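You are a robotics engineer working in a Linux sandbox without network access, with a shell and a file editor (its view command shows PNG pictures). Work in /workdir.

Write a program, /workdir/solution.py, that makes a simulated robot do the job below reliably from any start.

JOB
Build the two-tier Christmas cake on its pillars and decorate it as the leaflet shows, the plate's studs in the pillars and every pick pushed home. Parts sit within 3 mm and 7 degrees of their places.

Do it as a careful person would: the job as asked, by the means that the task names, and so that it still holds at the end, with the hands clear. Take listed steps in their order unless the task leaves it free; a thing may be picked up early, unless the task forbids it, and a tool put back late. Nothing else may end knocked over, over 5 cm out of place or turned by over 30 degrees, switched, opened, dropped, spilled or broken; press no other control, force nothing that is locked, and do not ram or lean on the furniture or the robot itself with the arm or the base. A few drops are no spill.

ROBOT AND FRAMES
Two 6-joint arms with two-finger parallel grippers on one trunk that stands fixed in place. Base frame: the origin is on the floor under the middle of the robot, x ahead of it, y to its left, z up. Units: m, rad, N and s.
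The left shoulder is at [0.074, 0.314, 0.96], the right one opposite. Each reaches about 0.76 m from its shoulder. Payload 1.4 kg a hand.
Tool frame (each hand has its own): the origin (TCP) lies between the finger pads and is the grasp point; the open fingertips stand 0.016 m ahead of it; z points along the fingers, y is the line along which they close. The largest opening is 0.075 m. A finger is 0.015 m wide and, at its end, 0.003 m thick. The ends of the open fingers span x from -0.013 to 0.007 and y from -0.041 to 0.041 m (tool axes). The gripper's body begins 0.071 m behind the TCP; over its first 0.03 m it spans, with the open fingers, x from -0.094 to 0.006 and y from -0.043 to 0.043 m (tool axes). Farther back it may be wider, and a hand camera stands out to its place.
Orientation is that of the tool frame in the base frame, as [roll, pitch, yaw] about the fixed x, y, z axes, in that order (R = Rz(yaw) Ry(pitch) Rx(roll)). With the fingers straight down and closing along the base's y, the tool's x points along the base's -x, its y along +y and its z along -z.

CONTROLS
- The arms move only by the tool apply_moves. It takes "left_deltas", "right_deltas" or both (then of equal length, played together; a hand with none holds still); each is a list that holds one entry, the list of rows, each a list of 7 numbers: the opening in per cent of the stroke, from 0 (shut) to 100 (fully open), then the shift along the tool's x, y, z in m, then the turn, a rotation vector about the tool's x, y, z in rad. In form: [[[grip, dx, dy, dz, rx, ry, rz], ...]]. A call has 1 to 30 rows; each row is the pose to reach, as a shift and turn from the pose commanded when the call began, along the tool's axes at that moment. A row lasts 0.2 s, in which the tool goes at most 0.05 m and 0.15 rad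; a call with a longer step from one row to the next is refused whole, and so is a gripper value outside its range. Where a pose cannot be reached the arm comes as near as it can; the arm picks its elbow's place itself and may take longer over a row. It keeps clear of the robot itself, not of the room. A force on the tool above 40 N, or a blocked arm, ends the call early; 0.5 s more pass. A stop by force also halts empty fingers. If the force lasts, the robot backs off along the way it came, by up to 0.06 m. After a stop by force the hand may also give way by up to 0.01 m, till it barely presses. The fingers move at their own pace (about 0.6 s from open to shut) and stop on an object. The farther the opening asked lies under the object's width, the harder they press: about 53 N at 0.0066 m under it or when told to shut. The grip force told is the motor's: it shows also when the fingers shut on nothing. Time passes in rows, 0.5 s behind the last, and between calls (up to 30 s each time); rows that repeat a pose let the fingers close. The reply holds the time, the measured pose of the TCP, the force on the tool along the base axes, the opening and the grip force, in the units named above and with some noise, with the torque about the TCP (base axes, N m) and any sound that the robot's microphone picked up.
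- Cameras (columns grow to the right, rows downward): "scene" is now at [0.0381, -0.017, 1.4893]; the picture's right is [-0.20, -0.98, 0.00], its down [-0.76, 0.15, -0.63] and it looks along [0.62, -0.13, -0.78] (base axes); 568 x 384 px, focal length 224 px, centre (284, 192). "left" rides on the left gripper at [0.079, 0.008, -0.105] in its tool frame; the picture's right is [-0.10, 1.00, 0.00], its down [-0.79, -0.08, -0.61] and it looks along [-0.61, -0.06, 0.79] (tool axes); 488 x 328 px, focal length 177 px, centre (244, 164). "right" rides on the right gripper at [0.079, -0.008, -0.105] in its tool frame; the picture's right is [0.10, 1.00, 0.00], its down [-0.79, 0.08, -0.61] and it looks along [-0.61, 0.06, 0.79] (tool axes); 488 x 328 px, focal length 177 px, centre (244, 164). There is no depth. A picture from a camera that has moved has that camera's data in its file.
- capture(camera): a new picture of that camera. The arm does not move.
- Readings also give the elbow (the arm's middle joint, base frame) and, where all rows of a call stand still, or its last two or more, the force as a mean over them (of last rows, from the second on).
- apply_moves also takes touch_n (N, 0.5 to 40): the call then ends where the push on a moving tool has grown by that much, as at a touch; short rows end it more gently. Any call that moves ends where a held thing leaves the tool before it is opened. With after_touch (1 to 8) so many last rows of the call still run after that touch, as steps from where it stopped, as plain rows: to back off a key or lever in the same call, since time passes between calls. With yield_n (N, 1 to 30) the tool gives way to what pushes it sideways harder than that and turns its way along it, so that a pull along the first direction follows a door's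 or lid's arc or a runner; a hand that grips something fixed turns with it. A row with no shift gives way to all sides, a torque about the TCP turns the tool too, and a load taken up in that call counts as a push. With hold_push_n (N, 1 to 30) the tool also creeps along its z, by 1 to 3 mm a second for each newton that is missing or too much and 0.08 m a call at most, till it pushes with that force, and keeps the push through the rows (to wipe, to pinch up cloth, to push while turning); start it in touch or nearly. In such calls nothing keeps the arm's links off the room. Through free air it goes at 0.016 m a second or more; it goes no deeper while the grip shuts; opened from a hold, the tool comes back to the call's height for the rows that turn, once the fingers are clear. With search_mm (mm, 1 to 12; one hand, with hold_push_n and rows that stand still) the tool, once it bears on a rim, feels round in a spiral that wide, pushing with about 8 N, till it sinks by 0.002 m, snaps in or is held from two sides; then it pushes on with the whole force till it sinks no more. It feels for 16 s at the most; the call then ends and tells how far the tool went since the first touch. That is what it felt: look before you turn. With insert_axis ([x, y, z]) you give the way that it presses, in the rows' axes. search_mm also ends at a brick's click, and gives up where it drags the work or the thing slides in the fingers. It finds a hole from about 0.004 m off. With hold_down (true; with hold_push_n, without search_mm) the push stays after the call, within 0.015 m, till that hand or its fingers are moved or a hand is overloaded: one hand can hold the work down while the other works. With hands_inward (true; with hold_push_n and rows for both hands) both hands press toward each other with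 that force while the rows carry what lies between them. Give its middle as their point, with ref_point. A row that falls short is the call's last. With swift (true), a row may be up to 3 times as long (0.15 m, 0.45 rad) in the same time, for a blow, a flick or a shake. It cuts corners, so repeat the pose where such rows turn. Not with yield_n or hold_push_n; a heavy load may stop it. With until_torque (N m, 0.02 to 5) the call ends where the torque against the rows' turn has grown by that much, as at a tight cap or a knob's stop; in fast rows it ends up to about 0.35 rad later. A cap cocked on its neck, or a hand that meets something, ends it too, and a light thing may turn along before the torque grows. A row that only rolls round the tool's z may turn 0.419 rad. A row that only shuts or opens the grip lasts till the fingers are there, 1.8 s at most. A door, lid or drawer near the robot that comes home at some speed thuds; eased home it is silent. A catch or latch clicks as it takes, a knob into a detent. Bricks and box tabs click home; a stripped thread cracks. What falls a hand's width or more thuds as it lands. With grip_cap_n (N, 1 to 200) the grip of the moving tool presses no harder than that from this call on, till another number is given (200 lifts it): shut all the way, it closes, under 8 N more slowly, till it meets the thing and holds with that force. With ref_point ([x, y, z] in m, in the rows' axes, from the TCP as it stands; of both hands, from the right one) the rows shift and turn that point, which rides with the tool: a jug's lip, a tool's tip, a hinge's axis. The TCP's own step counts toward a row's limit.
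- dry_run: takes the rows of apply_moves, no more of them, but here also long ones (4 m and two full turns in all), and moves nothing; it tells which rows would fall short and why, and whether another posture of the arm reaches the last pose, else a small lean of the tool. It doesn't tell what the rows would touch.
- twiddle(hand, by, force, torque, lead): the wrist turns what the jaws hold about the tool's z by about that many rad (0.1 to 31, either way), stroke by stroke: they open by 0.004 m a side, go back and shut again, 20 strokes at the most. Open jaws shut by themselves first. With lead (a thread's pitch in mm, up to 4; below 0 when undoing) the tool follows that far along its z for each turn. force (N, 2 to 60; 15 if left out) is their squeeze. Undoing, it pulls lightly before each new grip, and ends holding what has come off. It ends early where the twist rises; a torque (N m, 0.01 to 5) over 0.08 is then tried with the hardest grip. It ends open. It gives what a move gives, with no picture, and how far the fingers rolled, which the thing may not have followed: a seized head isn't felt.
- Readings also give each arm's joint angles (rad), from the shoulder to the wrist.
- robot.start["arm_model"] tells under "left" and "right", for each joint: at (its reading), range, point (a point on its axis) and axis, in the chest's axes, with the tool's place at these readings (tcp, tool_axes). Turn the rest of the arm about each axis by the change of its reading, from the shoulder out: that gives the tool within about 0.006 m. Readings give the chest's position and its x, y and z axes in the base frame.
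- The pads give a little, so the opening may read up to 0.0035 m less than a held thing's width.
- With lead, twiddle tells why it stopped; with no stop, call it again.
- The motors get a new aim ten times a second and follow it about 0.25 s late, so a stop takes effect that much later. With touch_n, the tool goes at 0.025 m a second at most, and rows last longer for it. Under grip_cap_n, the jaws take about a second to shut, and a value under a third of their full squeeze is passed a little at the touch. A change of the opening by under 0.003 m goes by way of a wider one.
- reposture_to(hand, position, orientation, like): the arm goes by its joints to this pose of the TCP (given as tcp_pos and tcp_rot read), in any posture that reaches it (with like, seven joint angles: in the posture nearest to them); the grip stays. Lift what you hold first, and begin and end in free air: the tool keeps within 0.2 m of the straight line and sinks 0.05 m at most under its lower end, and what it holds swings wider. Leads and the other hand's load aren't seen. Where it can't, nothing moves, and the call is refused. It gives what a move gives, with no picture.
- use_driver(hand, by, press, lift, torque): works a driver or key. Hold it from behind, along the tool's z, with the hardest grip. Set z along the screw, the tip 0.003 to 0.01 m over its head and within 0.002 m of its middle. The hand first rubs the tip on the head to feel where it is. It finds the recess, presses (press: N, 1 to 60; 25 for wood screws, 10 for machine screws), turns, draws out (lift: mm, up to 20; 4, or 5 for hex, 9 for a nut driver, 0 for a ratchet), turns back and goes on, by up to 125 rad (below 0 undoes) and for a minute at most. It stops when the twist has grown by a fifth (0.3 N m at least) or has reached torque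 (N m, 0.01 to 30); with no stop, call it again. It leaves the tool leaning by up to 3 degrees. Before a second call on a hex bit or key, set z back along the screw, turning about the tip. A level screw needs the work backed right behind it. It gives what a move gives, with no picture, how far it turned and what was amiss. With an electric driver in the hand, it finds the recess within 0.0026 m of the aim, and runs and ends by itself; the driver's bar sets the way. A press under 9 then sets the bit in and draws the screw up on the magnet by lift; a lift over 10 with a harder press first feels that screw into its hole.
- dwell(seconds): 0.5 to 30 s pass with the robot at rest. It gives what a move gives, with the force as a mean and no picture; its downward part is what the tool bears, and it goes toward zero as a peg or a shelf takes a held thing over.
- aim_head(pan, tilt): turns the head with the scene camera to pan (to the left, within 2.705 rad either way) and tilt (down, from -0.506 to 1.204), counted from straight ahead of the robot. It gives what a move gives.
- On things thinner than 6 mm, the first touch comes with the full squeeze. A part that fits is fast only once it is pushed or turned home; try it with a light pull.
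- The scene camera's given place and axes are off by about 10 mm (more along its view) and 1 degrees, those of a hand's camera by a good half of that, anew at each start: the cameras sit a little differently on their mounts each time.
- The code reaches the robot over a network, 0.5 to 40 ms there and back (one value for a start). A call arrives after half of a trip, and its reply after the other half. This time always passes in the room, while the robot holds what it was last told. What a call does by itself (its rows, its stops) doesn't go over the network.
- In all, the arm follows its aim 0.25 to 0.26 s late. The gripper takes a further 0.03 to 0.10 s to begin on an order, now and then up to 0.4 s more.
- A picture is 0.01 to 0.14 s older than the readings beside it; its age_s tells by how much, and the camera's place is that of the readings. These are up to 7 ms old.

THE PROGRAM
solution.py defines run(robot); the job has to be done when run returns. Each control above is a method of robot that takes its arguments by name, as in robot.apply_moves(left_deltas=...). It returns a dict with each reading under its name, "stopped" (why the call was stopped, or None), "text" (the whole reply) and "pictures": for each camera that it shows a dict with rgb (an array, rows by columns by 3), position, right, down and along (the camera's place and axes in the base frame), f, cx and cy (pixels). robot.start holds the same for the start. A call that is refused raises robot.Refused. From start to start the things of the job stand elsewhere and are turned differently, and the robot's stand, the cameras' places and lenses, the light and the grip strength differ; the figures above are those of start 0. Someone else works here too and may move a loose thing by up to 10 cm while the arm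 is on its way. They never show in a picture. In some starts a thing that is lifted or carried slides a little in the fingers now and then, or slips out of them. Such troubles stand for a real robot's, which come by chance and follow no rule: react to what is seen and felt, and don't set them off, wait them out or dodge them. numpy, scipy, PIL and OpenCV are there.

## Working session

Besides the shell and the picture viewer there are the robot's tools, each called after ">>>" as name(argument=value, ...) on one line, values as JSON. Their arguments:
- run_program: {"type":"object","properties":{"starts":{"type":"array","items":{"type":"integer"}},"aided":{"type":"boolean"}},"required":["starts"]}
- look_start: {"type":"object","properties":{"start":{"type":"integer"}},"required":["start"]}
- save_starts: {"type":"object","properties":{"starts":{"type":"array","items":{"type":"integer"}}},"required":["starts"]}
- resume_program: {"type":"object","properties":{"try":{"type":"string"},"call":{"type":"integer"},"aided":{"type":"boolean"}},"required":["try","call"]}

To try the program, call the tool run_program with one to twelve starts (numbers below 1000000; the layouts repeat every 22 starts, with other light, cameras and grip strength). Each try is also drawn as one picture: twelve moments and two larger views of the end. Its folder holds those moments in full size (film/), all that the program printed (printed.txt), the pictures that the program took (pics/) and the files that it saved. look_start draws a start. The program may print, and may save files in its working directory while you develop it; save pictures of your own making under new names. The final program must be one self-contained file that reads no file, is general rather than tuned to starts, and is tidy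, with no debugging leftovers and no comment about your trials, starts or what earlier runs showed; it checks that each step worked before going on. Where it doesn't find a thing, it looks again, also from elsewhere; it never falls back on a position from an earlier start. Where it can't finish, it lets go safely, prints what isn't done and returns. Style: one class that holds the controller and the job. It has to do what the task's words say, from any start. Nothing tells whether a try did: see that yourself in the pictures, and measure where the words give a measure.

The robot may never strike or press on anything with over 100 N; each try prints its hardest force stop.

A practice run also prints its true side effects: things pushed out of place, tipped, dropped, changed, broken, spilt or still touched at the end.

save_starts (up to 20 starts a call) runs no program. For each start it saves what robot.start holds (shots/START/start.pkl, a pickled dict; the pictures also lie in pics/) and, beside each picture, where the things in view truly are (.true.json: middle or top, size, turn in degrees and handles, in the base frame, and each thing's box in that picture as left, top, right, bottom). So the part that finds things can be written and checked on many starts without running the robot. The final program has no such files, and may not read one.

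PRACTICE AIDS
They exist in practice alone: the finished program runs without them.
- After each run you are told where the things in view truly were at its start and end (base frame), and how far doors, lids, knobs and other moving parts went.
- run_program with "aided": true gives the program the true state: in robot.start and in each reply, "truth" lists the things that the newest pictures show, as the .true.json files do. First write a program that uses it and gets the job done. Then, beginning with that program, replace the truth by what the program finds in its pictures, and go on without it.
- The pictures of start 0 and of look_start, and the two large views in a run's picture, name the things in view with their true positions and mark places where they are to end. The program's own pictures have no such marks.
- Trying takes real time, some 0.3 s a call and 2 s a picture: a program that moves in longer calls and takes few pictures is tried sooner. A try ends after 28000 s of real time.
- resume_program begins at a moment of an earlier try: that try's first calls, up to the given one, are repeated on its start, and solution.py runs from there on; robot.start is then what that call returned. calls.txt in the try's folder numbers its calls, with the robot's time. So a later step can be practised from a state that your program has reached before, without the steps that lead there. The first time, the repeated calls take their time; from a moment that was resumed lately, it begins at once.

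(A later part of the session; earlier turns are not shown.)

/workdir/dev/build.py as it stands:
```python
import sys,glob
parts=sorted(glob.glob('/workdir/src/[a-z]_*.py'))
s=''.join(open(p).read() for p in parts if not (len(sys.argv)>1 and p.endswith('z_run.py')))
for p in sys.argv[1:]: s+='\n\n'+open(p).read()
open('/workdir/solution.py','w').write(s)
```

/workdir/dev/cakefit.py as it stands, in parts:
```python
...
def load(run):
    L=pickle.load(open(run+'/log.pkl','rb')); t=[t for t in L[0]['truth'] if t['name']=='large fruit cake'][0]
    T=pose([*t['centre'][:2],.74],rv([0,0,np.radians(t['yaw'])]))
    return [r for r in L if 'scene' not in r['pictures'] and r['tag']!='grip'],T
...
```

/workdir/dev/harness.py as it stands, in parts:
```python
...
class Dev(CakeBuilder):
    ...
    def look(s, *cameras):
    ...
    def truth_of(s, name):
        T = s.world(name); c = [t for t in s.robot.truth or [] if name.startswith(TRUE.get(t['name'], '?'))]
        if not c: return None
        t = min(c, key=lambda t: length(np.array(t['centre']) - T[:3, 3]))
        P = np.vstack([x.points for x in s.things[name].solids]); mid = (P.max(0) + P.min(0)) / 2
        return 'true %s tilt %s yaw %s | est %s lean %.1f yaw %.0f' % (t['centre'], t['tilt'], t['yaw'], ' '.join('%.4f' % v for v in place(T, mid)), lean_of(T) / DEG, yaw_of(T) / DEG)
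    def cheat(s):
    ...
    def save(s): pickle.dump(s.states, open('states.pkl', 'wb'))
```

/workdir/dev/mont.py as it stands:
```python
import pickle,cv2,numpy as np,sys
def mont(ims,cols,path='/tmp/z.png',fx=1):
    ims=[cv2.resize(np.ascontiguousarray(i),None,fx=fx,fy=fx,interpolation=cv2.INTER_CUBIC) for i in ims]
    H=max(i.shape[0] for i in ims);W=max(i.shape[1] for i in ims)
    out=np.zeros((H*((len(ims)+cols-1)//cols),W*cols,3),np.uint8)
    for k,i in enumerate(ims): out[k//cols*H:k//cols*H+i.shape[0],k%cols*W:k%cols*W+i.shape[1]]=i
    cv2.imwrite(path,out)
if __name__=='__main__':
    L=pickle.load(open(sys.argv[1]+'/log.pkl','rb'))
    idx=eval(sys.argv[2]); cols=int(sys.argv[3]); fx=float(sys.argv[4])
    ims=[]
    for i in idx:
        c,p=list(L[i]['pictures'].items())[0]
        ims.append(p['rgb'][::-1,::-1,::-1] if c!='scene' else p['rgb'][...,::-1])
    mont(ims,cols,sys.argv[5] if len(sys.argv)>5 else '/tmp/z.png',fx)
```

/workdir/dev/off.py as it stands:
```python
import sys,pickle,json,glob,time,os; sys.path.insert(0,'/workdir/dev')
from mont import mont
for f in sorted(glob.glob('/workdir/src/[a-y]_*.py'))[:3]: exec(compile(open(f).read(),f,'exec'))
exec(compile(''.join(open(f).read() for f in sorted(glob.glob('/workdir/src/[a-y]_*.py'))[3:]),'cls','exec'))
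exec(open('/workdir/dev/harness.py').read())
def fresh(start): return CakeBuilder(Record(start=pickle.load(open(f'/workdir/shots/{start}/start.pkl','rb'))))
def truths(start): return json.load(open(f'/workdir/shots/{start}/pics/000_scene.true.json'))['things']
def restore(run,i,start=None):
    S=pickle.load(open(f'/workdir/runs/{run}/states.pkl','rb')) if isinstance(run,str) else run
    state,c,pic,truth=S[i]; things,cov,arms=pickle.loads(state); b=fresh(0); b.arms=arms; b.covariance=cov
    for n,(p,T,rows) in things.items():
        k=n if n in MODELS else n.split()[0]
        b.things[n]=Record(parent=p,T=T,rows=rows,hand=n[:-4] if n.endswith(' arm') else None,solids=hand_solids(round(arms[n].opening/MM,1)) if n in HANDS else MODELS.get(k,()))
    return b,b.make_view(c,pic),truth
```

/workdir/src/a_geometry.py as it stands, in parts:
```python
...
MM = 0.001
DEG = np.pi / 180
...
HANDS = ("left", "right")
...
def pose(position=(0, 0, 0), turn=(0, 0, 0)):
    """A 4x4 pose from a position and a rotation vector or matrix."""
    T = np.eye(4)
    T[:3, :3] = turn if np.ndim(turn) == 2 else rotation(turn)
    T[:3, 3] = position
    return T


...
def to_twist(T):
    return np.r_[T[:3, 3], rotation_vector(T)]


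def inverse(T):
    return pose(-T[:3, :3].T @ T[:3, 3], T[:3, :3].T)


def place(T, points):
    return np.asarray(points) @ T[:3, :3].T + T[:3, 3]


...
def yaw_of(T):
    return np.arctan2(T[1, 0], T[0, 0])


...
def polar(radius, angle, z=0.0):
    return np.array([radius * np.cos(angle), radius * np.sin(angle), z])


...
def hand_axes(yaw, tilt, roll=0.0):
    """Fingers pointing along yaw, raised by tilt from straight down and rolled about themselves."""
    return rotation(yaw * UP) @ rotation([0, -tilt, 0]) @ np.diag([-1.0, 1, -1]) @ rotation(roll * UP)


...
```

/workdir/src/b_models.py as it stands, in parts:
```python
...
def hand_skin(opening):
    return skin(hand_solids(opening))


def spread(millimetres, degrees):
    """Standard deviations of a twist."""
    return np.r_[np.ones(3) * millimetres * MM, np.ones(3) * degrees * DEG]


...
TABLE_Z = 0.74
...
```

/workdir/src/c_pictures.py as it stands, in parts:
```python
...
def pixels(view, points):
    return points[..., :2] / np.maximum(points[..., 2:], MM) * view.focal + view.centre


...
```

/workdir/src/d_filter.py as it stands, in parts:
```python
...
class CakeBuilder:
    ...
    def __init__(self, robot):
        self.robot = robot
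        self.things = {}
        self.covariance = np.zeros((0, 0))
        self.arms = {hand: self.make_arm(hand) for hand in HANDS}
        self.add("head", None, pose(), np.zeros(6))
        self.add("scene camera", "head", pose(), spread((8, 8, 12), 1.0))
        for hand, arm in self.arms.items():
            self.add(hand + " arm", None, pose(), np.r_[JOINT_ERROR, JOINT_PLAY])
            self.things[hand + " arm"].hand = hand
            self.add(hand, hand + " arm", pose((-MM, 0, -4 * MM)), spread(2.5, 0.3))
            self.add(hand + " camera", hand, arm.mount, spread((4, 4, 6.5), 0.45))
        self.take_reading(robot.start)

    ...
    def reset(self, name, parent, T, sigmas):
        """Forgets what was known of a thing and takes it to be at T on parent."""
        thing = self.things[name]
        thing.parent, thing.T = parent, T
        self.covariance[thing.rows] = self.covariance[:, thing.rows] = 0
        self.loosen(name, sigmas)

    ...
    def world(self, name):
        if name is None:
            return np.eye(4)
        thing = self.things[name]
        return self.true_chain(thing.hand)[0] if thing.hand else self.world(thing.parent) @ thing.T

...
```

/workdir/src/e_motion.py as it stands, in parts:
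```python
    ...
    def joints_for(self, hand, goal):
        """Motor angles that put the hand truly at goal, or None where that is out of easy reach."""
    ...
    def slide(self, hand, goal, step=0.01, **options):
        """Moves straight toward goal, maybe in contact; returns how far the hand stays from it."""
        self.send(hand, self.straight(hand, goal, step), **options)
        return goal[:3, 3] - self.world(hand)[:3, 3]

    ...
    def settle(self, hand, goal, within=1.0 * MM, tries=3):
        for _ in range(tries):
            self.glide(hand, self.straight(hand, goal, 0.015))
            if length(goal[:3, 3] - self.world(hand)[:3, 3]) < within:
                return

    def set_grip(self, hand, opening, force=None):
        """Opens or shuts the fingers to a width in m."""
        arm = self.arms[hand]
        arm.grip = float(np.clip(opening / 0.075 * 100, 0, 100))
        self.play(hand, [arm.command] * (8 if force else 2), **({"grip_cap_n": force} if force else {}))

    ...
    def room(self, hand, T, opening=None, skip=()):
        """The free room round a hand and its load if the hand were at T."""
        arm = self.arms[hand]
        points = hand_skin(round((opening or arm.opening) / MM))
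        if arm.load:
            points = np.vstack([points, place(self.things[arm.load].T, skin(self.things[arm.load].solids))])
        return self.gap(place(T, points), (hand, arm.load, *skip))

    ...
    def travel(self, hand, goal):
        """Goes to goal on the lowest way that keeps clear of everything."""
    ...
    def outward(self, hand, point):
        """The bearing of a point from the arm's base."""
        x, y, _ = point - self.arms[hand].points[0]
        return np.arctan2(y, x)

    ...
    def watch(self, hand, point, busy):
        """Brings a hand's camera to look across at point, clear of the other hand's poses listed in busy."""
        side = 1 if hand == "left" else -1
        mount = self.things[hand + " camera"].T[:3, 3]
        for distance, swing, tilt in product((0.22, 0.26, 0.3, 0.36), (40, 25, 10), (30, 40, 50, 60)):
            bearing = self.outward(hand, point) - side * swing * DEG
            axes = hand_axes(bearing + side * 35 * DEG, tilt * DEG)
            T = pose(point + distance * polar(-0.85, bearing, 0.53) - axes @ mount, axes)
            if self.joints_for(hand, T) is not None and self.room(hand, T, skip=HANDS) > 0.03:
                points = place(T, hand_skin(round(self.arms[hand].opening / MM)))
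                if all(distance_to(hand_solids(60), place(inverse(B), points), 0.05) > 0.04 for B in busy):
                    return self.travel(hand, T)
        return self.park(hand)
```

>>> run_program(starts=[5], aided=true)

```text
start 5: the program ran to its end; ended at 251 s after 136 calls; force stops 0; side effects: none; picture: runs/013_start5/film.png
truly, at the start (base frame, m): large fruit cake middle [0.564, -0.054, 0.783], turned -108.0 degrees; cake pillar middle [0.577, 0.324, 0.817], turned -85.0 degrees; holly pick middle [0.431, 0.306, 0.773], turned -85.0 degrees; cake pillar middle [0.582, 0.264, 0.817], turned -85.0 degrees; holly pick middle [0.435, 0.248, 0.773], turned -45.0 degrees; cake pillar middle [0.587, 0.204, 0.817], turned -85.0 degrees; holly pick middle [0.438, 0.189, 0.773], turned -5.0 degrees; sugar fir tree middle [0.498, 0.287, 0.792], turned -85.0 degrees; separator plate middle [0.463, -0.41, 0.763], turned -98.0 degrees; small fruit cake middle [0.627, -0.3, 0.77], turned -74.0 degrees; snowflake topper middle [0.504, 0.217, 0.789], turned -85.0 degrees; pillar block middle [0.512, 0.258, 0.758], turned -85.0 degrees
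truly, at the end (base frame, m): large fruit cake middle [0.564, -0.054, 0.783], turned -108.0 degrees; holly pick middle [0.502, -0.034, 0.824], turned -111.0 degrees; holly pick middle [0.435, 0.248, 0.773], turned -45.0 degrees; holly pick middle [0.438, 0.189, 0.773], turned -5.0 degrees; sugar fir tree middle [0.564, -0.054, 0.843], turned -120.0 degrees; separator plate middle [0.463, -0.41, 0.763], turned -98.0 degrees; small fruit cake middle [0.627, -0.3, 0.77], turned -74.0 degrees; snowflake topper middle [0.504, 0.217, 0.789], turned -85.0 degrees; pillar block middle [0.512, 0.258, 0.758], turned -85.0 degrees; two-tier fruitcake leaflet middle [0.872, -0.15, 0.873], turned -76.0 degrees
t [-0.0 -0.7 20.1] lean [-0.1 -0.2 -0.3] [1.2, -1.0, 0.3] true [0.497, -0.035, 0.844] tilt 10 yaw -112.0 | est 0.5006 -0.0327 0.8543 lean 0.3 yaw -98
lag [-0.9 1.8 -2.4]
  #46 c121 left left:104/0.97/0.8 cake:312/0.79/3.5 plate:125/0.85/4.7 smallcake:54/0.93/1.6 tree:30/0.60/1.3 holly1:55/0.66/0.6
  #47 c122 right right:139/0.92/0.2 cake:73/0.64/3.6 block:58/0.92/6.3 tree:41/0.88/2.6 snowflake:19/0.40/1.3 holly1:11/0.09/0.4! holly2:17/0.32/0.5! holly3:25/0.28/0.9!
   tip [1.1 1.1 -2.1] seat [1.1 0.9 17.9] lean [0.5 -0.1 -0.4] [-1.7, 1.7, 1.4] true [0.499, -0.036, 0.84] tilt 9 yaw -112.0 | est 0.5020 -0.0340 0.8521 lean 0.5 yaw -98
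lag [-5.3 0.8 -1.8]
  #48 c124 left left:104/0.95/0.7 cake:314/0.87/2.5 plate:116/0.85/1.3 smallcake:51/0.88/0.6 tree:29/0.86/1.4 holly1:55/0.65/1.3
  #49 c125 right right:139/0.97/0.1 cake:73/0.84/1.6 block:57/1.00/0.7 tree:43/0.98/0.5 snowflake:16/0.81/0.4 holly2:20/0.55/0.2 holly3:26/0.73/0.7
   tip [-0.8 6.6 -10.0] seat [-1.0 6.3 10.0] lean [0.9 -0.6 -0.2] [1.8, -0.4, 0.5] true [0.503, -0.034, 0.834] tilt 11 yaw -112.0 | est 0.5076 -0.0325 0.8442 lean 1.1 yaw -97
lag [-5.1 -0.1 -3.5]
  #50 c127 left left:105/0.96/0.8 cake:320/0.89/1.1 plate:115/0.85/0.9 smallcake:53/0.85/0.9 tree:32/0.91/0.8 holly1:53/0.60/1.0
  #51 c128 right right:139/0.98/0.1 cake:74/0.79/1.0 block:55/1.00/0.9 tree:43/0.98/1.2 snowflake:8/0.51/0.2 holly2:21/0.67/0.3 holly3:27/0.72/0.3
   tip [-0.9 6.7 -13.8] seat [-1.2 6.4 6.2] lean [0.9 -0.8 -0.6] [-2.6, 3.6, 3.2] true [0.502, -0.033, 0.831] tilt 10 yaw -112.0 | est 0.5077 -0.0324 0.8405 lean 1.3 yaw -98
lag [-4.8 1.0 -5.9]
  #52 c130 left left:105/0.94/0.5 cake:333/0.90/1.4 plate:111/0.87/1.2 smallcake:51/0.86/1.0 tree:29/0.93/0.6 holly1:56/0.63/1.1
  #53 c131 right right:139/0.95/0.1 cake:72/0.77/0.8 block:48/1.00/0.6 tree:43/0.99/0.5 holly2:19/0.63/0.3 holly3:27/0.73/0.5
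   tip [0.2 6.1 -17.9] seat [0.2 5.6 2.1] lean [1.5 -0.1 -0.9] [0.4, 0.6, 6.6] true [0.502, -0.034, 0.826] tilt 7 yaw -111.0 | est 0.5067 -0.0338 0.8364 lean 1.5 yaw -98
  #54 c135 left left:112/0.99/0.6 cake:287/0.87/3.6 plate:124/0.87/0.7 smallcake:58/0.90/1.0 tree:45/0.93/0.9 holly1:52/0.73/4.5
  #55 c136 right right:139/0.94/0.2 cake:88/0.84/0.9 block:82/0.98/1.0 tree:43/0.99/2.0 snowflake:31/0.85/0.4 holly2:20/0.70/0.3 holly3:27/0.59/0.3 pillar3:11/0.11/0.5!
   tip [-1.3 4.4 -20.4] seat [-0.0 3.3 -0.5] lean [3.0 3.9 -7.0] [1.6, -1.2, -1.5] true [0.502, -0.034, 0.824] tilt 0 yaw -111.0 | est 0.5041 -0.0340 0.8338 lean 4.9 yaw -104
```

```bash
cd /workdir && cut -c1-230 runs/013_start5/printed.txt
```

```text
tree left 40.0 0.005231449958947337 1.5851669311523438
  #0 c6 left left:112/0.98/2.2 cake:129/0.12/1.4! block:145/0.93/1.8 tree:61/0.98/0.8 snowflake:62/0.70/0.7 holly1:91/0.68/1.2 holly2:94/0.67/0.8 holly3:86/0.63/0.3 pillar1:26/0.85/0.4 pillar2:54/0.78/0.3 pillar3:23/0.91/0.4
  #1 c10 left left:112/0.98/0.4 cake:146/0.82/1.6 block:138/0.94/1.2 tree:67/1.00/0.8 snowflake:68/0.72/0.6 holly1:117/0.72/1.1 holly2:101/0.69/0.8 holly3:94/0.70/1.0 pillar1:21/0.76/0.5 pillar2:41/0.74/0.3 pillar3:13/0.91/0.6
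  #2 c14 left left:112/0.96/0.4 cake:128/0.83/1.4 block:140/0.90/0.9 tree:72/0.96/0.7 snowflake:74/0.66/0.5 holly1:125/0.66/0.8 holly2:109/0.66/0.5 holly3:101/0.74/0.5 pillar1:13/0.81/0.2 pillar2:23/0.60/0.4
  #3 c17 left left:112/0.94/0.3 cake:110/0.81/0.9 block:135/0.94/1.1 tree:76/0.92/0.7 snowflake:65/0.76/1.2 holly1:133/0.61/0.8 holly2:114/0.71/1.0 holly3:94/0.69/0.7 pillar2:13/0.60/0.4
at grasp [-0.2 -0.3 -0.0 0.3 0.0 0.8] true [0.498, 0.287, 0.792] tilt 0 yaw -85.0 | est 0.4981 0.2851 0.8026 lean 1.1 yaw -84
opening 0.0293 15.9
  #4 c19 left left:100/0.96/0.8 cake:107/0.80/1.2 block:147/0.95/0.7 tree:75/0.90/0.4 snowflake:79/0.74/0.9 holly1:130/0.66/0.7 holly2:111/0.66/0.5 holly3:98/0.66/0.6 pillar1:18/0.70/0.1 pillar2:11/0.53/0.2 pillar3:10/0.74/0.5
lag [2.6 -0.8 2.6] 0.0293
  #5 c21 left left:99/1.00/0.8 cake:151/0.83/0.7 block:103/0.95/0.8 tree:75/0.91/0.3 snowflake:69/0.75/0.5 holly1:97/0.70/1.0 holly2:110/0.70/0.5 holly3:105/0.67/0.9 pillar1:38/0.83/0.9 pillar2:12/0.84/0.3 pillar3:29/0.76/0.8
in hand [0.5 2.0 1.3 -0.0 -0.5 1.6] true [0.495, 0.286, 0.824] tilt 1 yaw -85.0 | est 0.4953 0.2845 0.8345 lean 0.6 yaw -83
  #6 c25 left left:101/0.98/0.4 cake:212/0.85/3.2 plate:124/0.84/0.5 smallcake:48/0.94/1.0 tree:75/0.87/0.3
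  #7 c26 right right:140/0.99/2.2 cake:202/0.91/0.8 block:66/1.00/1.4 smallcake:28/1.00/1.9 tree:23/0.95/1.1 snowflake:26/0.73/0.8
   tip [0.8 -4.7 14.3] seat [0.8 -4.3 34.3] lean [-1.1 0.1 -0.4] [0.8, 0.0, 0.6] true [0.56, -0.054, 0.877] tilt 1 yaw -120.0 | est 0.5605 -0.0535 0.8879 lean 1.0 yaw -118
  #8 c30 left left:102/0.99/0.3 cake:212/0.82/1.9 plate:121/0.84/0.7 smallcake:46/0.87/0.2 tree:75/0.89/0.3
  #9 c31 right right:140/0.98/0.6 cake:197/0.90/0.9 block:66/1.00/1.4 smallcake:30/1.00/0.5 tree:22/0.85/0.2 snowflake:25/0.80/0.2 pillar1:11/0.68/0.5
   tip [0.9 0.4 7.2] seat [1.0 0.4 27.2] lean [0.1 0.1 -0.0] [1.6, -0.3, -0.2] true [0.564, -0.057, 0.87] tilt 0 yaw -120.0 | est 0.5642 -0.0557 0.8808 lean 0.1 yaw -117
  #10 c34 left left:102/0.99/0.3 cake:220/0.80/2.2 plate:121/0.85/1.2 smallcake:43/0.84/0.3 tree:75/0.89/0.2
  #11 c35 right right:140/0.99/0.4 cake:196/0.91/0.9 block:61/0.99/1.2 smallcake:30/1.00/0.6 tree:22/0.85/0.4 snowflake:25/0.73/0.4 pillar1:11/0.76/0.3
   tip [-0.1 -1.5 1.6] seat [-0.1 -1.5 21.6] lean [-0.2 0.1 0.2] [1.9, -1.2, -0.1] true [0.563, -0.055, 0.864] tilt 0 yaw -120.0 | est 0.5631 -0.0539 0.8751 lean 0.2 yaw -117
  #12 c39 left left:102/0.99/0.3 cake:219/0.81/1.2 plate:121/0.85/1.5 smallcake:44/0.84/0.1 tree:75/0.88/0.3
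  #13 c40 right right:140/1.00/0.3 cake:196/0.93/0.8 block:62/1.00/1.1 smallcake:30/1.00/0.7 tree:22/0.86/0.4 snowflake:25/0.91/0.5 pillar1:11/0.53/0.3
   tip [0.4 -1.2 1.7] seat [0.4 -1.1 21.7] lean [-0.2 0.1 0.2] [2.4, -0.6, 0.8] true [0.563, -0.055, 0.864] tilt 0 yaw -120.0 | est 0.5632 -0.0546 0.8753 lean 0.1 yaw -117
  #14 c44 left left:102/0.99/0.3 cake:221/0.81/1.7 plate:121/0.84/1.2 smallcake:43/0.95/0.2 tree:75/0.90/0.4
  #15 c45 right right:139/1.00/0.3 cake:194/0.92/0.9 block:60/1.00/1.1 smallcake:30/1.00/0.7 tree:22/0.89/0.3 snowflake:25/0.83/0.8 pillar1:11/0.64/0.4
   tip [0.4 -1.6 0.9] seat [0.4 -1.5 20.9] lean [-0.2 0.1 0.3] [-0.7, 1.0, -1.3] true [0.562, -0.055, 0.863] tilt 0 yaw -120.0 | est 0.5630 -0.0544 0.8745 lean 0.2 yaw -117
  #16 c49 left left:102/0.97/0.2 cake:210/0.80/1.3 plate:121/0.84/0.7 smallcake:46/0.93/0.2 tree:75/0.89/0.2
  #17 c50 right right:139/1.00/0.2 cake:197/0.93/0.9 block:68/0.99/1.1 smallcake:30/1.00/0.9 tree:22/0.83/0.3 snowflake:25/0.84/0.6 pillar1:11/0.72/0.3
   tip [1.6 3.0 6.5] seat [1.6 2.8 26.5] lean [0.5 0.1 -0.2] [-1.9, 1.1, 0.2] true [0.565, -0.058, 0.869] tilt 0 yaw -120.0 | est 0.5660 -0.0573 0.8801 lean 0.5 yaw -117
lag [-0.8 -0.8 -2.2]
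  #18 c55 left left:102/1.00/0.3 cake:228/0.83/2.0 plate:120/0.83/0.8 smallcake:41/0.83/0.0 tree:75/0.91/0.3
  #19 c56 right right:139/1.00/0.2 cake:190/0.91/1.1 block:51/0.98/1.2 smallcake:30/1.00/0.9 tree:22/0.85/0.2 snowflake:25/0.77/0.6
   tip [-0.9 -0.9 -6.3] seat [-0.8 -0.8 13.7] lean [-0.2 0.3 0.0] [1.6, -0.7, 0.0] true [0.563, -0.055, 0.856] tilt 1 yaw -120.0 | est 0.5641 -0.0538 0.8673 lean 0.3 yaw -117
lag [0.0 -1.2 0.2]
  #20 c58 left left:102/0.99/0.3 cake:228/0.83/1.4 plate:121/0.86/0.5 smallcake:39/0.84/0.1 tree:75/0.87/0.4
  #21 c59 right right:139/1.00/0.2 cake:181/0.93/1.2 block:45/0.98/1.0 smallcake:30/1.00/0.8 tree:22/0.82/0.3 snowflake:25/0.80/0.7
   tip [-0.9 -0.8 -10.4] seat [-0.8 -0.8 9.6] lean [0.1 0.3 -0.0] [-0.6, 0.3, -0.4] true [0.563, -0.054, 0.852] tilt 1 yaw -120.0 | est 0.5640 -0.0537 0.8632 lean 0.3 yaw -117
lag [0.1 -1.2 -2.0]
  #22 c61 left left:102/0.98/0.3 cake:227/0.80/1.2 plate:120/0.83/0.3 smallcake:37/0.84/0.4 tree:75/0.88/0.3
  #23 c62 right right:139/1.00/0.2 cake:177/0.91/1.2 block:42/0.98/0.9 smallcake:30/1.00/0.6 tree:22/0.83/0.3 snowflake:25/0.80/0.8 pillar1:9/1.00/0.5
   tip [-0.9 -0.7 -14.7] seat [-0.8 -0.8 5.3] lean [0.1 0.3 -0.1] [-2.0, 1.9, 0.4] true [0.564, -0.054, 0.848] tilt 1 yaw -120.0 | est 0.5641 -0.0538 0.8588 lean 0.3 yaw -117
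lag [-0.8 -1.5 -3.4]
  #24 c64 left left:102/1.00/0.2 cake:229/0.73/2.3 plate:119/0.84/2.8 smallcake:35/0.83/0.3 tree:75/0.89/0.3
  #25 c65 right right:139/1.00/0.2 cake:170/0.89/2.9 block:44/1.00/2.4 smallcake:29/1.00/0.8 tree:22/0.71/0.7 snowflake:26/0.76/0.5 pillar1:11/0.91/0.1
   tip [-1.3 -0.4 -20.0] seat [-1.2 -0.4 -0.0] lean [0.1 0.3 -0.0] [-3.7, 2.5, 4.8] true [0.564, -0.054, 0.842] tilt 0 yaw -120.0 | est 0.5646 -0.0537 0.8535 lean 0.3 yaw -117
  #26 c69 left left:113/0.98/1.3 cake:223/0.86/2.4 plate:117/0.85/1.1 smallcake:47/0.94/0.3 tree:64/0.97/0.7
  #27 c70 right right:139/1.00/0.1 cake:194/0.91/1.5 block:59/0.99/1.4 smallcake:30/1.00/0.8 tree:46/0.95/1.1 snowflake:26/0.73/0.3
   tip [-1.1 -0.2 -19.5] seat [-1.1 -0.2 0.5] lean [0.1 -0.2 -0.6] [2.8, -1.3, -0.5] true [0.564, -0.055, 0.843] tilt 0 yaw -121.0 | est 0.5648 -0.0536 0.8540 lean 0.3 yaw -118
holly 1 left 25.0 0.0037514290947335063 0.49901413917541504
  #28 c74 left left:113/0.97/0.4 cake:128/0.76/2.1 block:141/0.86/2.4 plate:84/0.80/0.6 smallcake:15/0.80/0.7 snowflake:20/0.73/0.3 holly1:54/0.73/1.4 holly2:41/0.76/0.4 holly3:34/0.77/0.3 pillar1:24/0.83/0.3 pillar2:15/1.00/0.2 p
  #29 c78 left left:113/0.96/0.4 cake:112/0.83/0.8 block:136/0.78/1.8 plate:82/0.79/0.9 tree:12/0.75/0.7 snowflake:23/0.69/0.1 holly1:53/0.76/1.3 holly2:44/0.77/0.8 holly3:36/0.82/1.0 pillar1:17/0.71/0.2 pillar2:11/0.82/0.2 pillar
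  #30 c80 left left:113/0.92/0.2 cake:98/0.81/1.1 block:136/0.78/1.4 plate:74/0.76/1.1 tree:14/0.93/0.6 snowflake:20/0.53/0.5 holly1:56/0.75/0.8 holly2:36/0.71/0.4 holly3:41/0.65/0.3 pillar1:8/0.75/0.5 pillar2:8/0.75/0.2 pillar3:1
  #31 c84 left left:113/0.91/0.4 cake:93/0.90/1.1 block:134/0.62/1.1 plate:69/0.77/0.9 tree:18/0.94/1.0 snowflake:14/0.84/0.4 holly1:59/0.74/1.3 holly2:28/0.68/1.0 holly3:42/0.75/0.6
at grasp [-1.7 -0.3 0.4 0.0 -0.2 -0.1] true [0.431, 0.306, 0.773] tilt 0 yaw -85.0 | est 0.4321 0.3049 0.7838 lean 2.4 yaw -85
opening 0.0186 13.3
  #32 c86 left left:100/0.95/1.0 cake:109/0.81/1.2 block:144/0.76/2.1 plate:68/0.79/0.4 tree:23/0.91/0.8 holly1:51/0.30/4.7! holly2:47/0.75/0.4 holly3:42/0.80/0.2 pillar1:17/0.76/1.0
lag [1.5 0.1 1.1] 0.0186
  #33 c88 left left:101/0.92/1.2 cake:141/0.86/0.9 block:155/0.91/2.0 plate:76/0.78/0.3 tree:24/0.88/0.5 snowflake:9/0.39/0.0 holly1:57/0.61/5.5 holly2:46/0.77/0.6 holly3:37/0.68/0.2 pillar1:35/1.00/0.8 pillar3:23/0.80/0.3
in hand [-3.1 -3.4 -1.1 0.0 11.8 -10.3] true [0.429, 0.304, 0.807] tilt 1 yaw -114.0 | est 0.4310 0.3037 0.8176 lean 11.5 yaw -95
  #34 c92 left left:102/0.95/0.9 cake:295/0.93/2.0 plate:112/0.86/0.4 smallcake:51/0.97/1.2 tree:29/0.93/1.2 holly1:54/0.63/1.4
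  #35 c93 right right:139/0.93/0.1 cake:74/0.76/1.1 block:80/0.98/0.7 tree:45/1.00/0.8 snowflake:31/0.61/0.7 holly1:48/0.26/0.8! holly2:17/0.53/0.3 holly3:26/0.72/0.7
   tip [-3.1 1.8 12.5] seat [-3.1 1.6 32.5] lean [0.5 -0.1 -1.5] [1.3, -0.6, 0.6] true [0.5, -0.032, 0.857] tilt 10 yaw -117.0 | est 0.5031 -0.0299 0.8667 lean 0.6 yaw -99
  #36 c96 left left:102/0.96/0.9 cake:304/0.90/1.6 plate:116/0.84/0.4 smallcake:52/0.98/1.1 tree:31/0.94/0.8 holly1:55/0.68/1.1
  #37 c97 right right:139/0.95/0.2 cake:77/0.79/1.0 block:74/0.95/0.5 tree:44/1.00/1.0 snowflake:31/0.71/0.2 holly1:45/0.27/0.7! holly2:21/0.71/0.3 holly3:28/0.67/0.4
   tip [0.2 -1.0 6.3] seat [0.0 -0.9 26.3] lean [-0.3 -0.6 -1.4] [3.6, -2.5, 0.8] true [0.497, -0.035, 0.85] tilt 11 yaw -115.0 | est 0.5003 -0.0327 0.8605 lean 0.7 yaw -99
  #38 c100 left left:102/0.98/0.9 cake:304/0.91/1.1 plate:122/0.84/0.9 smallcake:53/0.91/1.0 tree:29/0.91/0.3 holly1:55/0.74/0.9
  #39 c101 right right:139/0.93/0.2 cake:75/0.81/1.0 block:73/0.95/0.6 tree:44/0.98/1.2 snowflake:31/0.74/0.4 holly1:44/0.28/0.4! holly2:21/0.62/0.4 holly3:28/0.73/0.6
   tip [-0.8 0.2 4.4] seat [-0.8 0.2 24.4] lean [0.0 -0.2 -0.5] [1.6, -1.2, -0.5] true [0.498, -0.034, 0.849] tilt 10 yaw -114.0 | est 0.5015 -0.0320 0.8587 lean 0.3 yaw -98
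  #40 c105 left left:103/0.93/0.7 cake:303/0.92/0.7 plate:123/0.84/0.4 smallcake:54/0.87/0.9 tree:29/0.86/0.6 holly1:56/0.69/0.6
  #41 c106 right right:139/0.95/0.2 cake:75/0.78/1.1 block:70/0.95/0.6 tree:44/0.98/0.9 snowflake:31/0.74/0.3 holly1:41/0.30/0.3! holly2:22/0.54/0.2 holly3:28/0.64/0.6
   tip [0.8 0.4 3.9] seat [0.7 0.4 23.9] lean [0.2 -0.1 -0.2] [-2.3, 2.4, 0.1] true [0.498, -0.036, 0.848] tilt 10 yaw -113.0 | est 0.5015 -0.0336 0.8581 lean 0.3 yaw -97
  #42 c110 left left:103/0.95/0.7 cake:323/0.90/1.4 plate:123/0.86/0.7 smallcake:53/0.89/0.7 tree:29/0.91/0.2 holly1:56/0.68/0.5
  #43 c111 right right:139/0.95/0.1 cake:76/0.79/0.9 block:67/0.96/0.6 tree:44/1.00/0.9 snowflake:24/0.52/0.3 holly1:35/0.32/0.6! holly2:22/0.59/0.1 holly3:28/0.68/0.4
   tip [-0.0 -1.1 0.7] seat [-0.0 -1.0 20.7] lean [-0.1 -0.0 -0.5] [2.5, -1.0, -0.3] true [0.497, -0.035, 0.845] tilt 9 yaw -113.0 | est 0.5002 -0.0327 0.8549 lean 0.1 yaw -98
  #44 c115 left left:104/0.97/0.7 cake:323/0.91/1.5 plate:125/0.87/1.0 smallcake:54/0.89/0.6 tree:29/0.90/0.2 holly1:56/0.68/0.4
  #45 c116 right right:139/0.94/0.1 cake:76/0.82/0.9 block:66/0.94/0.6 tree:43/0.98/0.8 snowflake:22/0.73/0.3 holly1:27/0.22/0.2! holly2:21/0.62/0.2 holly3:28/0.63/0.6
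   tip [0.0 -0.8 0.1] seat [-0.0 -0.7 20.1] lean [-0.1 -0.2 -0.3] [1.2, -1.0, 0.3] true [0.497, -0.035, 0.844] tilt 10 yaw -112.0 | est 0.5006 -0.0327 0.8543 lean 0.3 yaw -98
lag [-0.9 1.8 -2.4]
  #46 c121 left left:104/0.97/0.8 cake:312/0.79/3.5 plate:125/0.85/4.7 smallcake:54/0.93/1.6 tree:30/0.60/1.3 holly1:55/0.66/0.6
  #47 c122 right right:139/0.92/0.2 cake:73/0.64/3.6 block:58/0.92/6.3 tree:41/0.88/2.6 snowflake:19/0.40/1.3 holly1:11/0.09/0.4! holly2:17/0.32/0.5! holly3:25/0.28/0.9!
   tip [1.1 1.1 -2.1] seat [1.1 0.9 17.9] lean [0.5 -0.1 -0.4] [-1.7, 1.7, 1.4] true [0.499, -0.036, 0.84] tilt 9 yaw -112.0 | est 0.5020 -0.0340 0.8521 lean 0.5 yaw -98
lag [-5.3 0.8 -1.8]
  #48 c124 left left:104/0.95/0.7 cake:314/0.87/2.5 plate:116/0.85/1.3 smallcake:51/0.88/0.6 tree:29/0.86/1.4 holly1:55/0.65/1.3
  #49 c125 right right:139/0.97/0.1 cake:73/0.84/1.6 block:57/1.00/0.7 tree:43/0.98/0.5 snowflake:16/0.81/0.4 holly2:20/0.55/0.2 holly3:26/0.73/0.7
   tip [-0.8 6.6 -10.0] seat [-1.0 6.3 10.0] lean [0.9 -0.6 -0.2] [1.8, -0.4, 0.5] true [0.503, -0.034, 0.834] tilt 11 yaw -112.0 | est 0.5076 -0.0325 0.8442 lean 1.1 yaw -97
lag [-5.1 -0.1 -3.5]
  #50 c127 left left:105/0.96/0.8 cake:320/0.89/1.1 plate:115/0.85/0.9 smallcake:53/0.85/0.9 tree:32/0.91/0.8 holly1:53/0.60/1.0
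  #51 c128 right right:139/0.98/0.1 cake:74/0.79/1.0 block:55/1.00/0.9 tree:43/0.98/1.2 snowflake:8/0.51/0.2 holly2:21/0.67/0.3 holly3:27/0.72/0.3
   tip [-0.9 6.7 -13.8] seat [-1.2 6.4 6.2] lean [0.9 -0.8 -0.6] [-2.6, 3.6, 3.2] true [0.502, -0.033, 0.831] tilt 10 yaw -112.0 | est 0.5077 -0.0324 0.8405 lean 1.3 yaw -98
lag [-4.8 1.0 -5.9]
  #52 c130 left left:105/0.94/0.5 cake:333/0.90/1.4 plate:111/0.87/1.2 smallcake:51/0.86/1.0 tree:29/0.93/0.6 holly1:56/0.63/1.1
  #53 c131 right right:139/0.95/0.1 cake:72/0.77/0.8 block:48/1.00/0.6 tree:43/0.99/0.5 holly2:19/0.63/0.3 holly3:27/0.73/0.5
   tip [0.2 6.1 -17.9] seat [0.2 5.6 2.1] lean [1.5 -0.1 -0.9] [0.4, 0.6, 6.6] true [0.502, -0.034, 0.826] tilt 7 yaw -111.0 | est 0.5067 -0.0338 0.8364 lean 1.5 yaw -98
  #54 c135 left left:112/0.99/0.6 cake:287/0.87/3.6 plate:124/0.87/0.7 smallcake:58/0.90/1.0 tree:45/0.93/0.9 holly1:52/0.73/4.5
  #55 c136 right right:139/0.94/0.2 cake:88/0.84/0.9 block:82/0.98/1.0 tree:43/0.99/2.0 snowflake:31/0.85/0.4 holly2:20/0.70/0.3 holly3:27/0.59/0.3 pillar3:11/0.11/0.5!
   tip [-1.3 4.4 -20.4] seat [-0.0 3.3 -0.5] lean [3.0 3.9 -7.0] [1.6, -1.2, -1.5] true [0.502, -0.034, 0.824] tilt 0 yaw -111.0 | est 0.5041 -0.0340 0.8338 lean 4.9 yaw -104
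```

View /workdir/runs/013_start5/film.png

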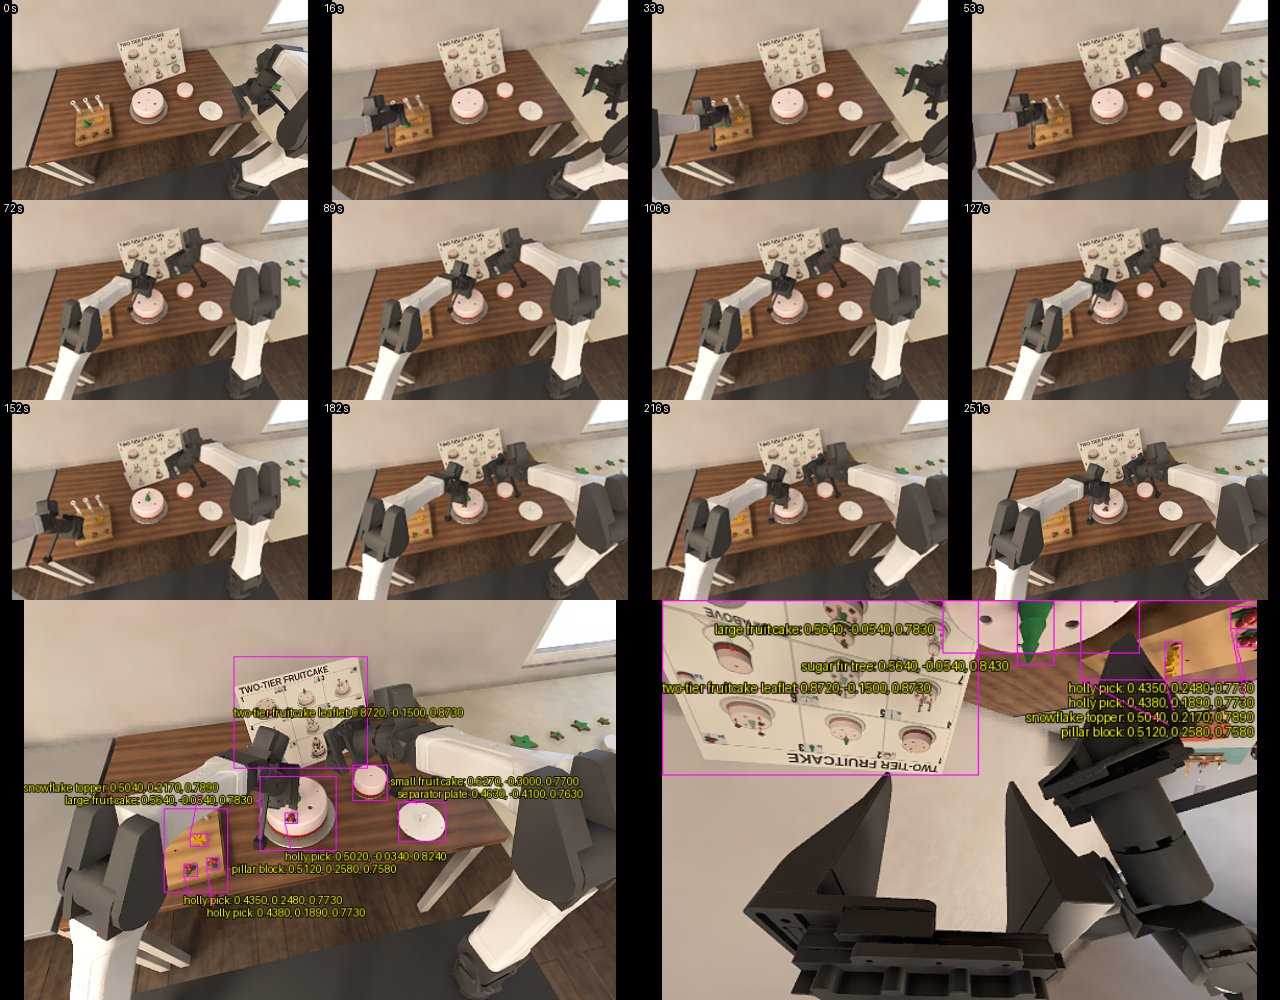

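```bash
cd /workdir && cat > dev/show.py <<'E'
"""show.py run 'idx list' cols half [raw]: crops about the hand's TCP"""
exec(open('/workdir/dev/off.py').read())
run=sys.argv[1]; S=pickle.load(open(f'/workdir/runs/{run}/states.pkl','rb')); ims=[]; half=int(sys.argv[4]); mode=sys.argv[5] if len(sys.argv)>5 else 'o'
name=sys.argv[6] if len(sys.argv)>6 else None
for i in eval(sys.argv[2]):
    b,v,t=restore(S,i)
    o=cv2.imread(f'/workdir/runs/{run}/o{i:03d}.jpg'); raw=cv2.resize((255*(v.image/255)**.8)[...,::-1].astype('u1'),None,fx=3,fy=3,interpolation=cv2.INTER_CUBIC)
    u=np.array([244,164.]) if v.camera!='scene camera' else np.array([284,192.])
    if name: u=pixels(v,(inverse(b.world(v.camera))@b.world(name))[:3,3])
    if v.camera!='scene camera': raw=raw[::-1,::-1]; u=np.array([488,328])-u
    for m in mode:
        im=o if m=='o' else raw
        if half: 
            im=cv2.getRectSubPix(np.ascontiguousarray(im),(half*6,half*6),tuple(map(float,u*3))); im=cv2.resize(im,(380,380),interpolation=cv2.INTER_CUBIC)
        else: im=cv2.resize(im,None,fx=.45,fy=.45,interpolation=cv2.INTER_AREA)
        im=np.ascontiguousarray(im); cv2.putText(im,str(i),(5,20),0,.7,(0,255,255),2); ims.append(im)
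mont(ims,int(sys.argv[3]))
E
python3 dev/show.py 013_start5 '[31,32,33,36,37,54,8,9]' 4 45 r 'holly 1'; cp /tmp/z.png /tmp/a.png;  python3 dev/show.py 013_start5 '[3,4,8,9]' 4 55 r 'tree'; python3 -c "
import cv2,numpy as np
cv2.imwrite('/tmp/z.png',np.vstack([cv2.imread('/tmp/a.png'),cv2.imread('/tmp/z.png')]))"
```

```text
(no output)
```

View /tmp/z.png

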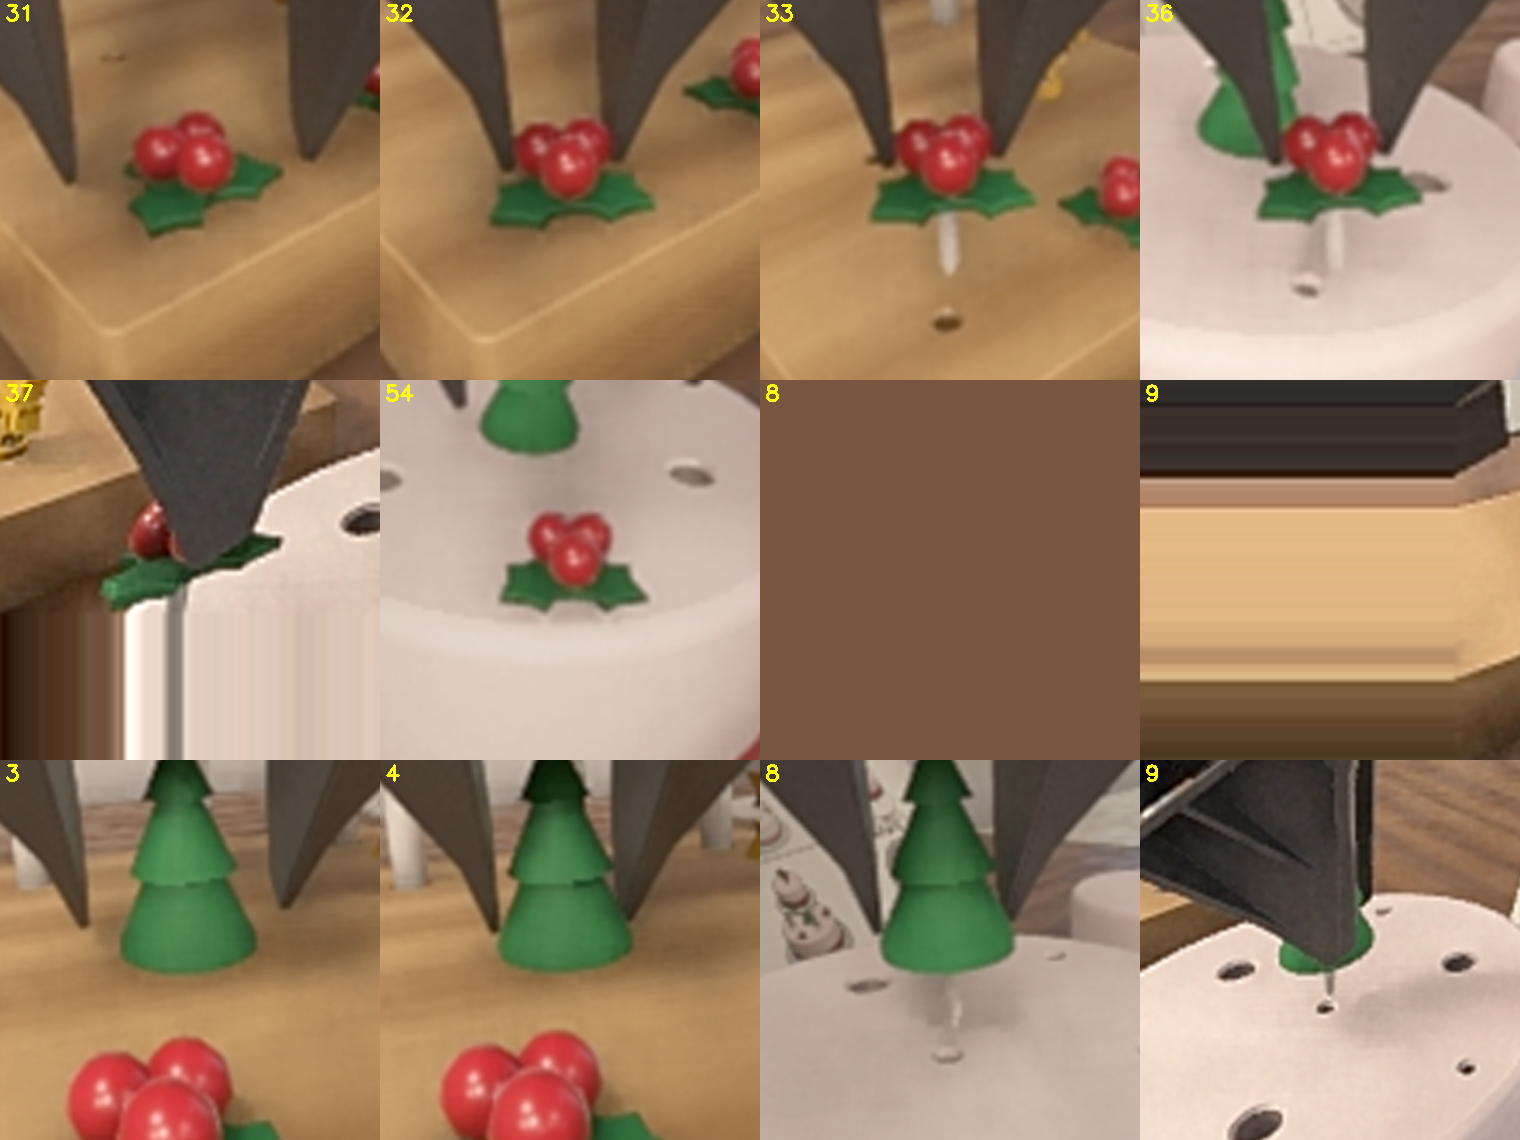

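```bash
cd /workdir && python3 - <<'E'
p='src/e_motion.py'; s=open(p).read()
old=s[s.index("        for distance, swing, tilt in product("):s.index("                points = place(T, hand_skin(round(self.arms[hand].opening / MM)))")]
new='''        for distance, tilt, swing in product((0.22, 0.26, 0.3, 0.36), (30, 38, 46, 54), (40, 25, 10)):
            bearing = self.outward(hand, point) - side * swing * DEG
            axes = hand_axes(bearing + side * 30 * DEG, tilt * DEG)
            T = pose(point + distance * polar(-1, bearing, np.tan((72 - tilt) * DEG)) * np.cos((72 - tilt) * DEG) - axes @ mount, axes)
            if self.joints_for(hand, T) is not None and self.room(hand, T, skip=HANDS) > 0.03:
'''
s=s.replace(old,new); open(p,'w').write(s)
E
cat > /tmp/t2.py <<'E'
def run(robot):
    b = Dev(robot)
    try:
        b.cheat()
        b.look('scene')
        print('table', b.world('table')[:3, 3] * 1e3, yaw_of(b.world('table')) / DEG)
        n = 'small cake'
        goal = np.array([.38, -.27, TABLE_Z])
        b.watch('left', goal + [.05, 0, .03], [pose((.43, -.27, .8), hand_axes(0, 50 * DEG))])
        b.look('left')
        print('table', b.world('table')[:3, 3] * 1e3, yaw_of(b.world('table')) / DEG)
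        c = b.world(n)[:3, 3]; d = c - goal; yaw = np.arctan2(d[1], d[0])
        def hook(c, out, up):
            axes = hand_axes(yaw, 42 * DEG)
            return pose(c + polar(.0433 + out, yaw, .060 + up) - axes @ [.007, 0, -.005], axes)
        b.set_grip('right', .05)
        b.travel('right', hook(c, .008, .04)); b.look('right')
        c = b.world(n)[:3, 3]
        b.settle('right', hook(c, .008, 0), 2 * MM); b.look('right', 'left'); print(b.truth_of(n), b.reading['right_force'])
        for share in (.1, .3, .6, .85):
            p = c + share * (goal - c)
            print('lag', b.slide('right', hook(p, 0, 0), .006) * 1e3, b.reading['right_force'])
            T = b.things[n].T; b.reset(n, None, pose(p), spread((6, 6, .3), (.2, .2, .1)))
            b.look('left', 'right', 'scene'); print(p, b.truth_of(n))
            print('table', b.world('table')[:3, 3] * 1e3, yaw_of(b.world('table')) / DEG)
        for yaw2 in (-50, -60, -70, -80):
            T = pose((.345, -.27, .77), hand_axes(yaw2 * DEG, 90 * DEG, 90 * DEG))
            print(yaw2, b.joints_for('left', T), b.room('left', T, .075, ('right', n)))
            print(robot.dry_run(left_deltas=[[[100, *map(float, to_twist(inverse(b.arms['left'].command) @ T))]]])['text'])
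    finally:
        b.save()
E
python3 dev/build.py dev/harness.py /tmp/t2.py
```

```text
(no output)
```

>>> run_program(starts=[5], aided=true)

```text
start 5: the program ran to its end; ended at 47 s after 33 calls; force stops 0; side effects: tc upper is still touched; picture: runs/014_start5/film.png
truly, at the start (base frame, m): large fruit cake middle [0.564, -0.054, 0.783], turned -108.0 degrees; cake pillar middle [0.577, 0.324, 0.817], turned -85.0 degrees; holly pick middle [0.431, 0.306, 0.773], turned -85.0 degrees; cake pillar middle [0.582, 0.264, 0.817], turned -85.0 degrees; holly pick middle [0.435, 0.248, 0.773], turned -45.0 degrees; cake pillar middle [0.587, 0.204, 0.817], turned -85.0 degrees; holly pick middle [0.438, 0.189, 0.773], turned -5.0 degrees; sugar fir tree middle [0.498, 0.287, 0.792], turned -85.0 degrees; separator plate middle [0.463, -0.41, 0.763], turned -98.0 degrees; small fruit cake middle [0.627, -0.3, 0.77], turned -74.0 degrees; snowflake topper middle [0.504, 0.217, 0.789], turned -85.0 degrees; pillar block middle [0.512, 0.258, 0.758], turned -85.0 degrees
truly, at the end (base frame, m): large fruit cake middle [0.564, -0.054, 0.783], turned -108.0 degrees; cake pillar middle [0.577, 0.324, 0.817], turned -85.0 degrees; cake pillar middle [0.582, 0.264, 0.817], turned -85.0 degrees; cake pillar middle [0.587, 0.204, 0.817], turned -85.0 degrees; separator plate middle [0.463, -0.41, 0.763], turned -98.0 degrees; small fruit cake middle [0.502, -0.283, 0.766], turned -74.0 degrees; two-tier fruitcake leaflet middle [0.872, -0.15, 0.873], turned -76.0 degrees; pillar block middle [0.512, 0.258, 0.758], turned -85.0 degrees
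.1]
  #8 c19 left left:116/0.93/0.4 cake:158/0.83/1.6 plate:78/0.83/1.0 smallcake:59/0.90/4.3
  #9 c20 right right:112/1.00/0.3 smallcake:195/0.48/1.2
  #10 c21 scene cake:101/0.64/0.3 block:93/0.06/0.2! plate:78/0.76/0.4 smallcake:20/0.85/0.9 tree:20/0.00/0.0! snowflake:18/0.00/0.0! holly1:21/0.00/0.0! holly2:21/0.00/0.0! holly3:24/0.07/0.2! pillar1:31/0.41/0.3 pillar2:30/0.61/0.3 pillar3:29/0.57/0.4
[0.6 -0.3 0.7] true [0.579, -0.293, 0.769] tilt 1 yaw -73.0 | est 0.5787 -0.2922 0.7702 lean 0.1 yaw -0
table [320.0 0.0 740.0] 0.0
lag [-16.3 0.3 -11.1] [2.1, 1.1, 3.3]
  #11 c23 left left:116/0.86/0.5 cake:158/0.85/1.8 plate:34/0.83/0.7 smallcake:81/0.17/0.5!
  #12 c24 right right:131/0.99/0.6 cake:35/0.89/1.7 plate:11/1.00/0.5 smallcake:154/0.26/4.2!
  #13 c25 scene cake:101/0.65/0.5 block:93/0.06/0.1! plate:74/0.77/0.4 smallcake:24/0.08/2.2! tree:20/0.00/0.0! snowflake:18/0.00/0.0! holly1:21/0.00/0.0! holly2:21/0.00/0.0! holly3:24/0.05/0.2! pillar1:31/0.43/0.2 pillar2:30/0.60/0.3 pillar3:29/0.57/0.3
[0.5 -0.3 0.7] true [0.519, -0.286, 0.768] tilt 2 yaw -74.0 | est 0.4788 -0.2818 0.7703 lean 0.0 yaw 0
table [320.0 0.0 740.0] 0.0
lag [-12.8 -0.4 -7.9] [2.7, -1.3, 2.8]
  #14 c27 left left:116/0.59/0.3 cake:158/0.82/1.6 plate:33/0.62/0.5 smallcake:85/0.01/1.9!
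  #15 c28 right right:125/1.00/0.3 cake:143/0.85/3.3 plate:77/0.99/2.0 smallcake:142/0.18/2.5!
  #16 c29 scene cake:102/0.65/0.3 block:93/0.06/0.1! plate:41/0.66/0.1 smallcake:25/0.12/2.5! tree:20/0.00/0.0! snowflake:18/0.00/0.0! holly1:21/0.00/0.0! holly2:21/0.00/0.0! holly3:24/0.04/0.2! pillar1:31/0.42/0.2 pillar2:30/0.60/0.3 pillar3:29/0.57/0.2
[0.4 -0.3 0.7] true [0.502, -0.283, 0.766] tilt 0 yaw -74.0 | est 0.4170 -0.2744 0.7704 lean 0.0 yaw 0
table [320.0 0.0 740.0] 0.0
-50 [1.3 1.5 1.3 -1.2 2.0 -1.6] -0.014961144204598237
left hand would fall short: row 1 (row 1: the arm would meet the robot's body; short by 0.061 m and 0.471 rad; no clear posture reaches the last pose from here; it does with the tool turned by [0.401, 0.332, 0.0] rad about the base axes)
-60 [1.2 1.5 1.4 -1.3 1.7 -1.6] -0.014961144204598237
left hand would fall short: row 1 (row 1: the arm would meet the robot's body; short by 0.052 m and 0.419 rad; no clear posture reaches the last pose from here; it does with the tool turned by [-0.157, -0.087, -0.192] rad about the base axes)
-70 [1.2 1.4 1.5 -1.3 1.5 -1.6] -0.014961144204598237
every row is in reach
-80 [1.1 1.4 1.5 -1.3 1.3 -1.6] -0.014961144204598237
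every row is in reach
```

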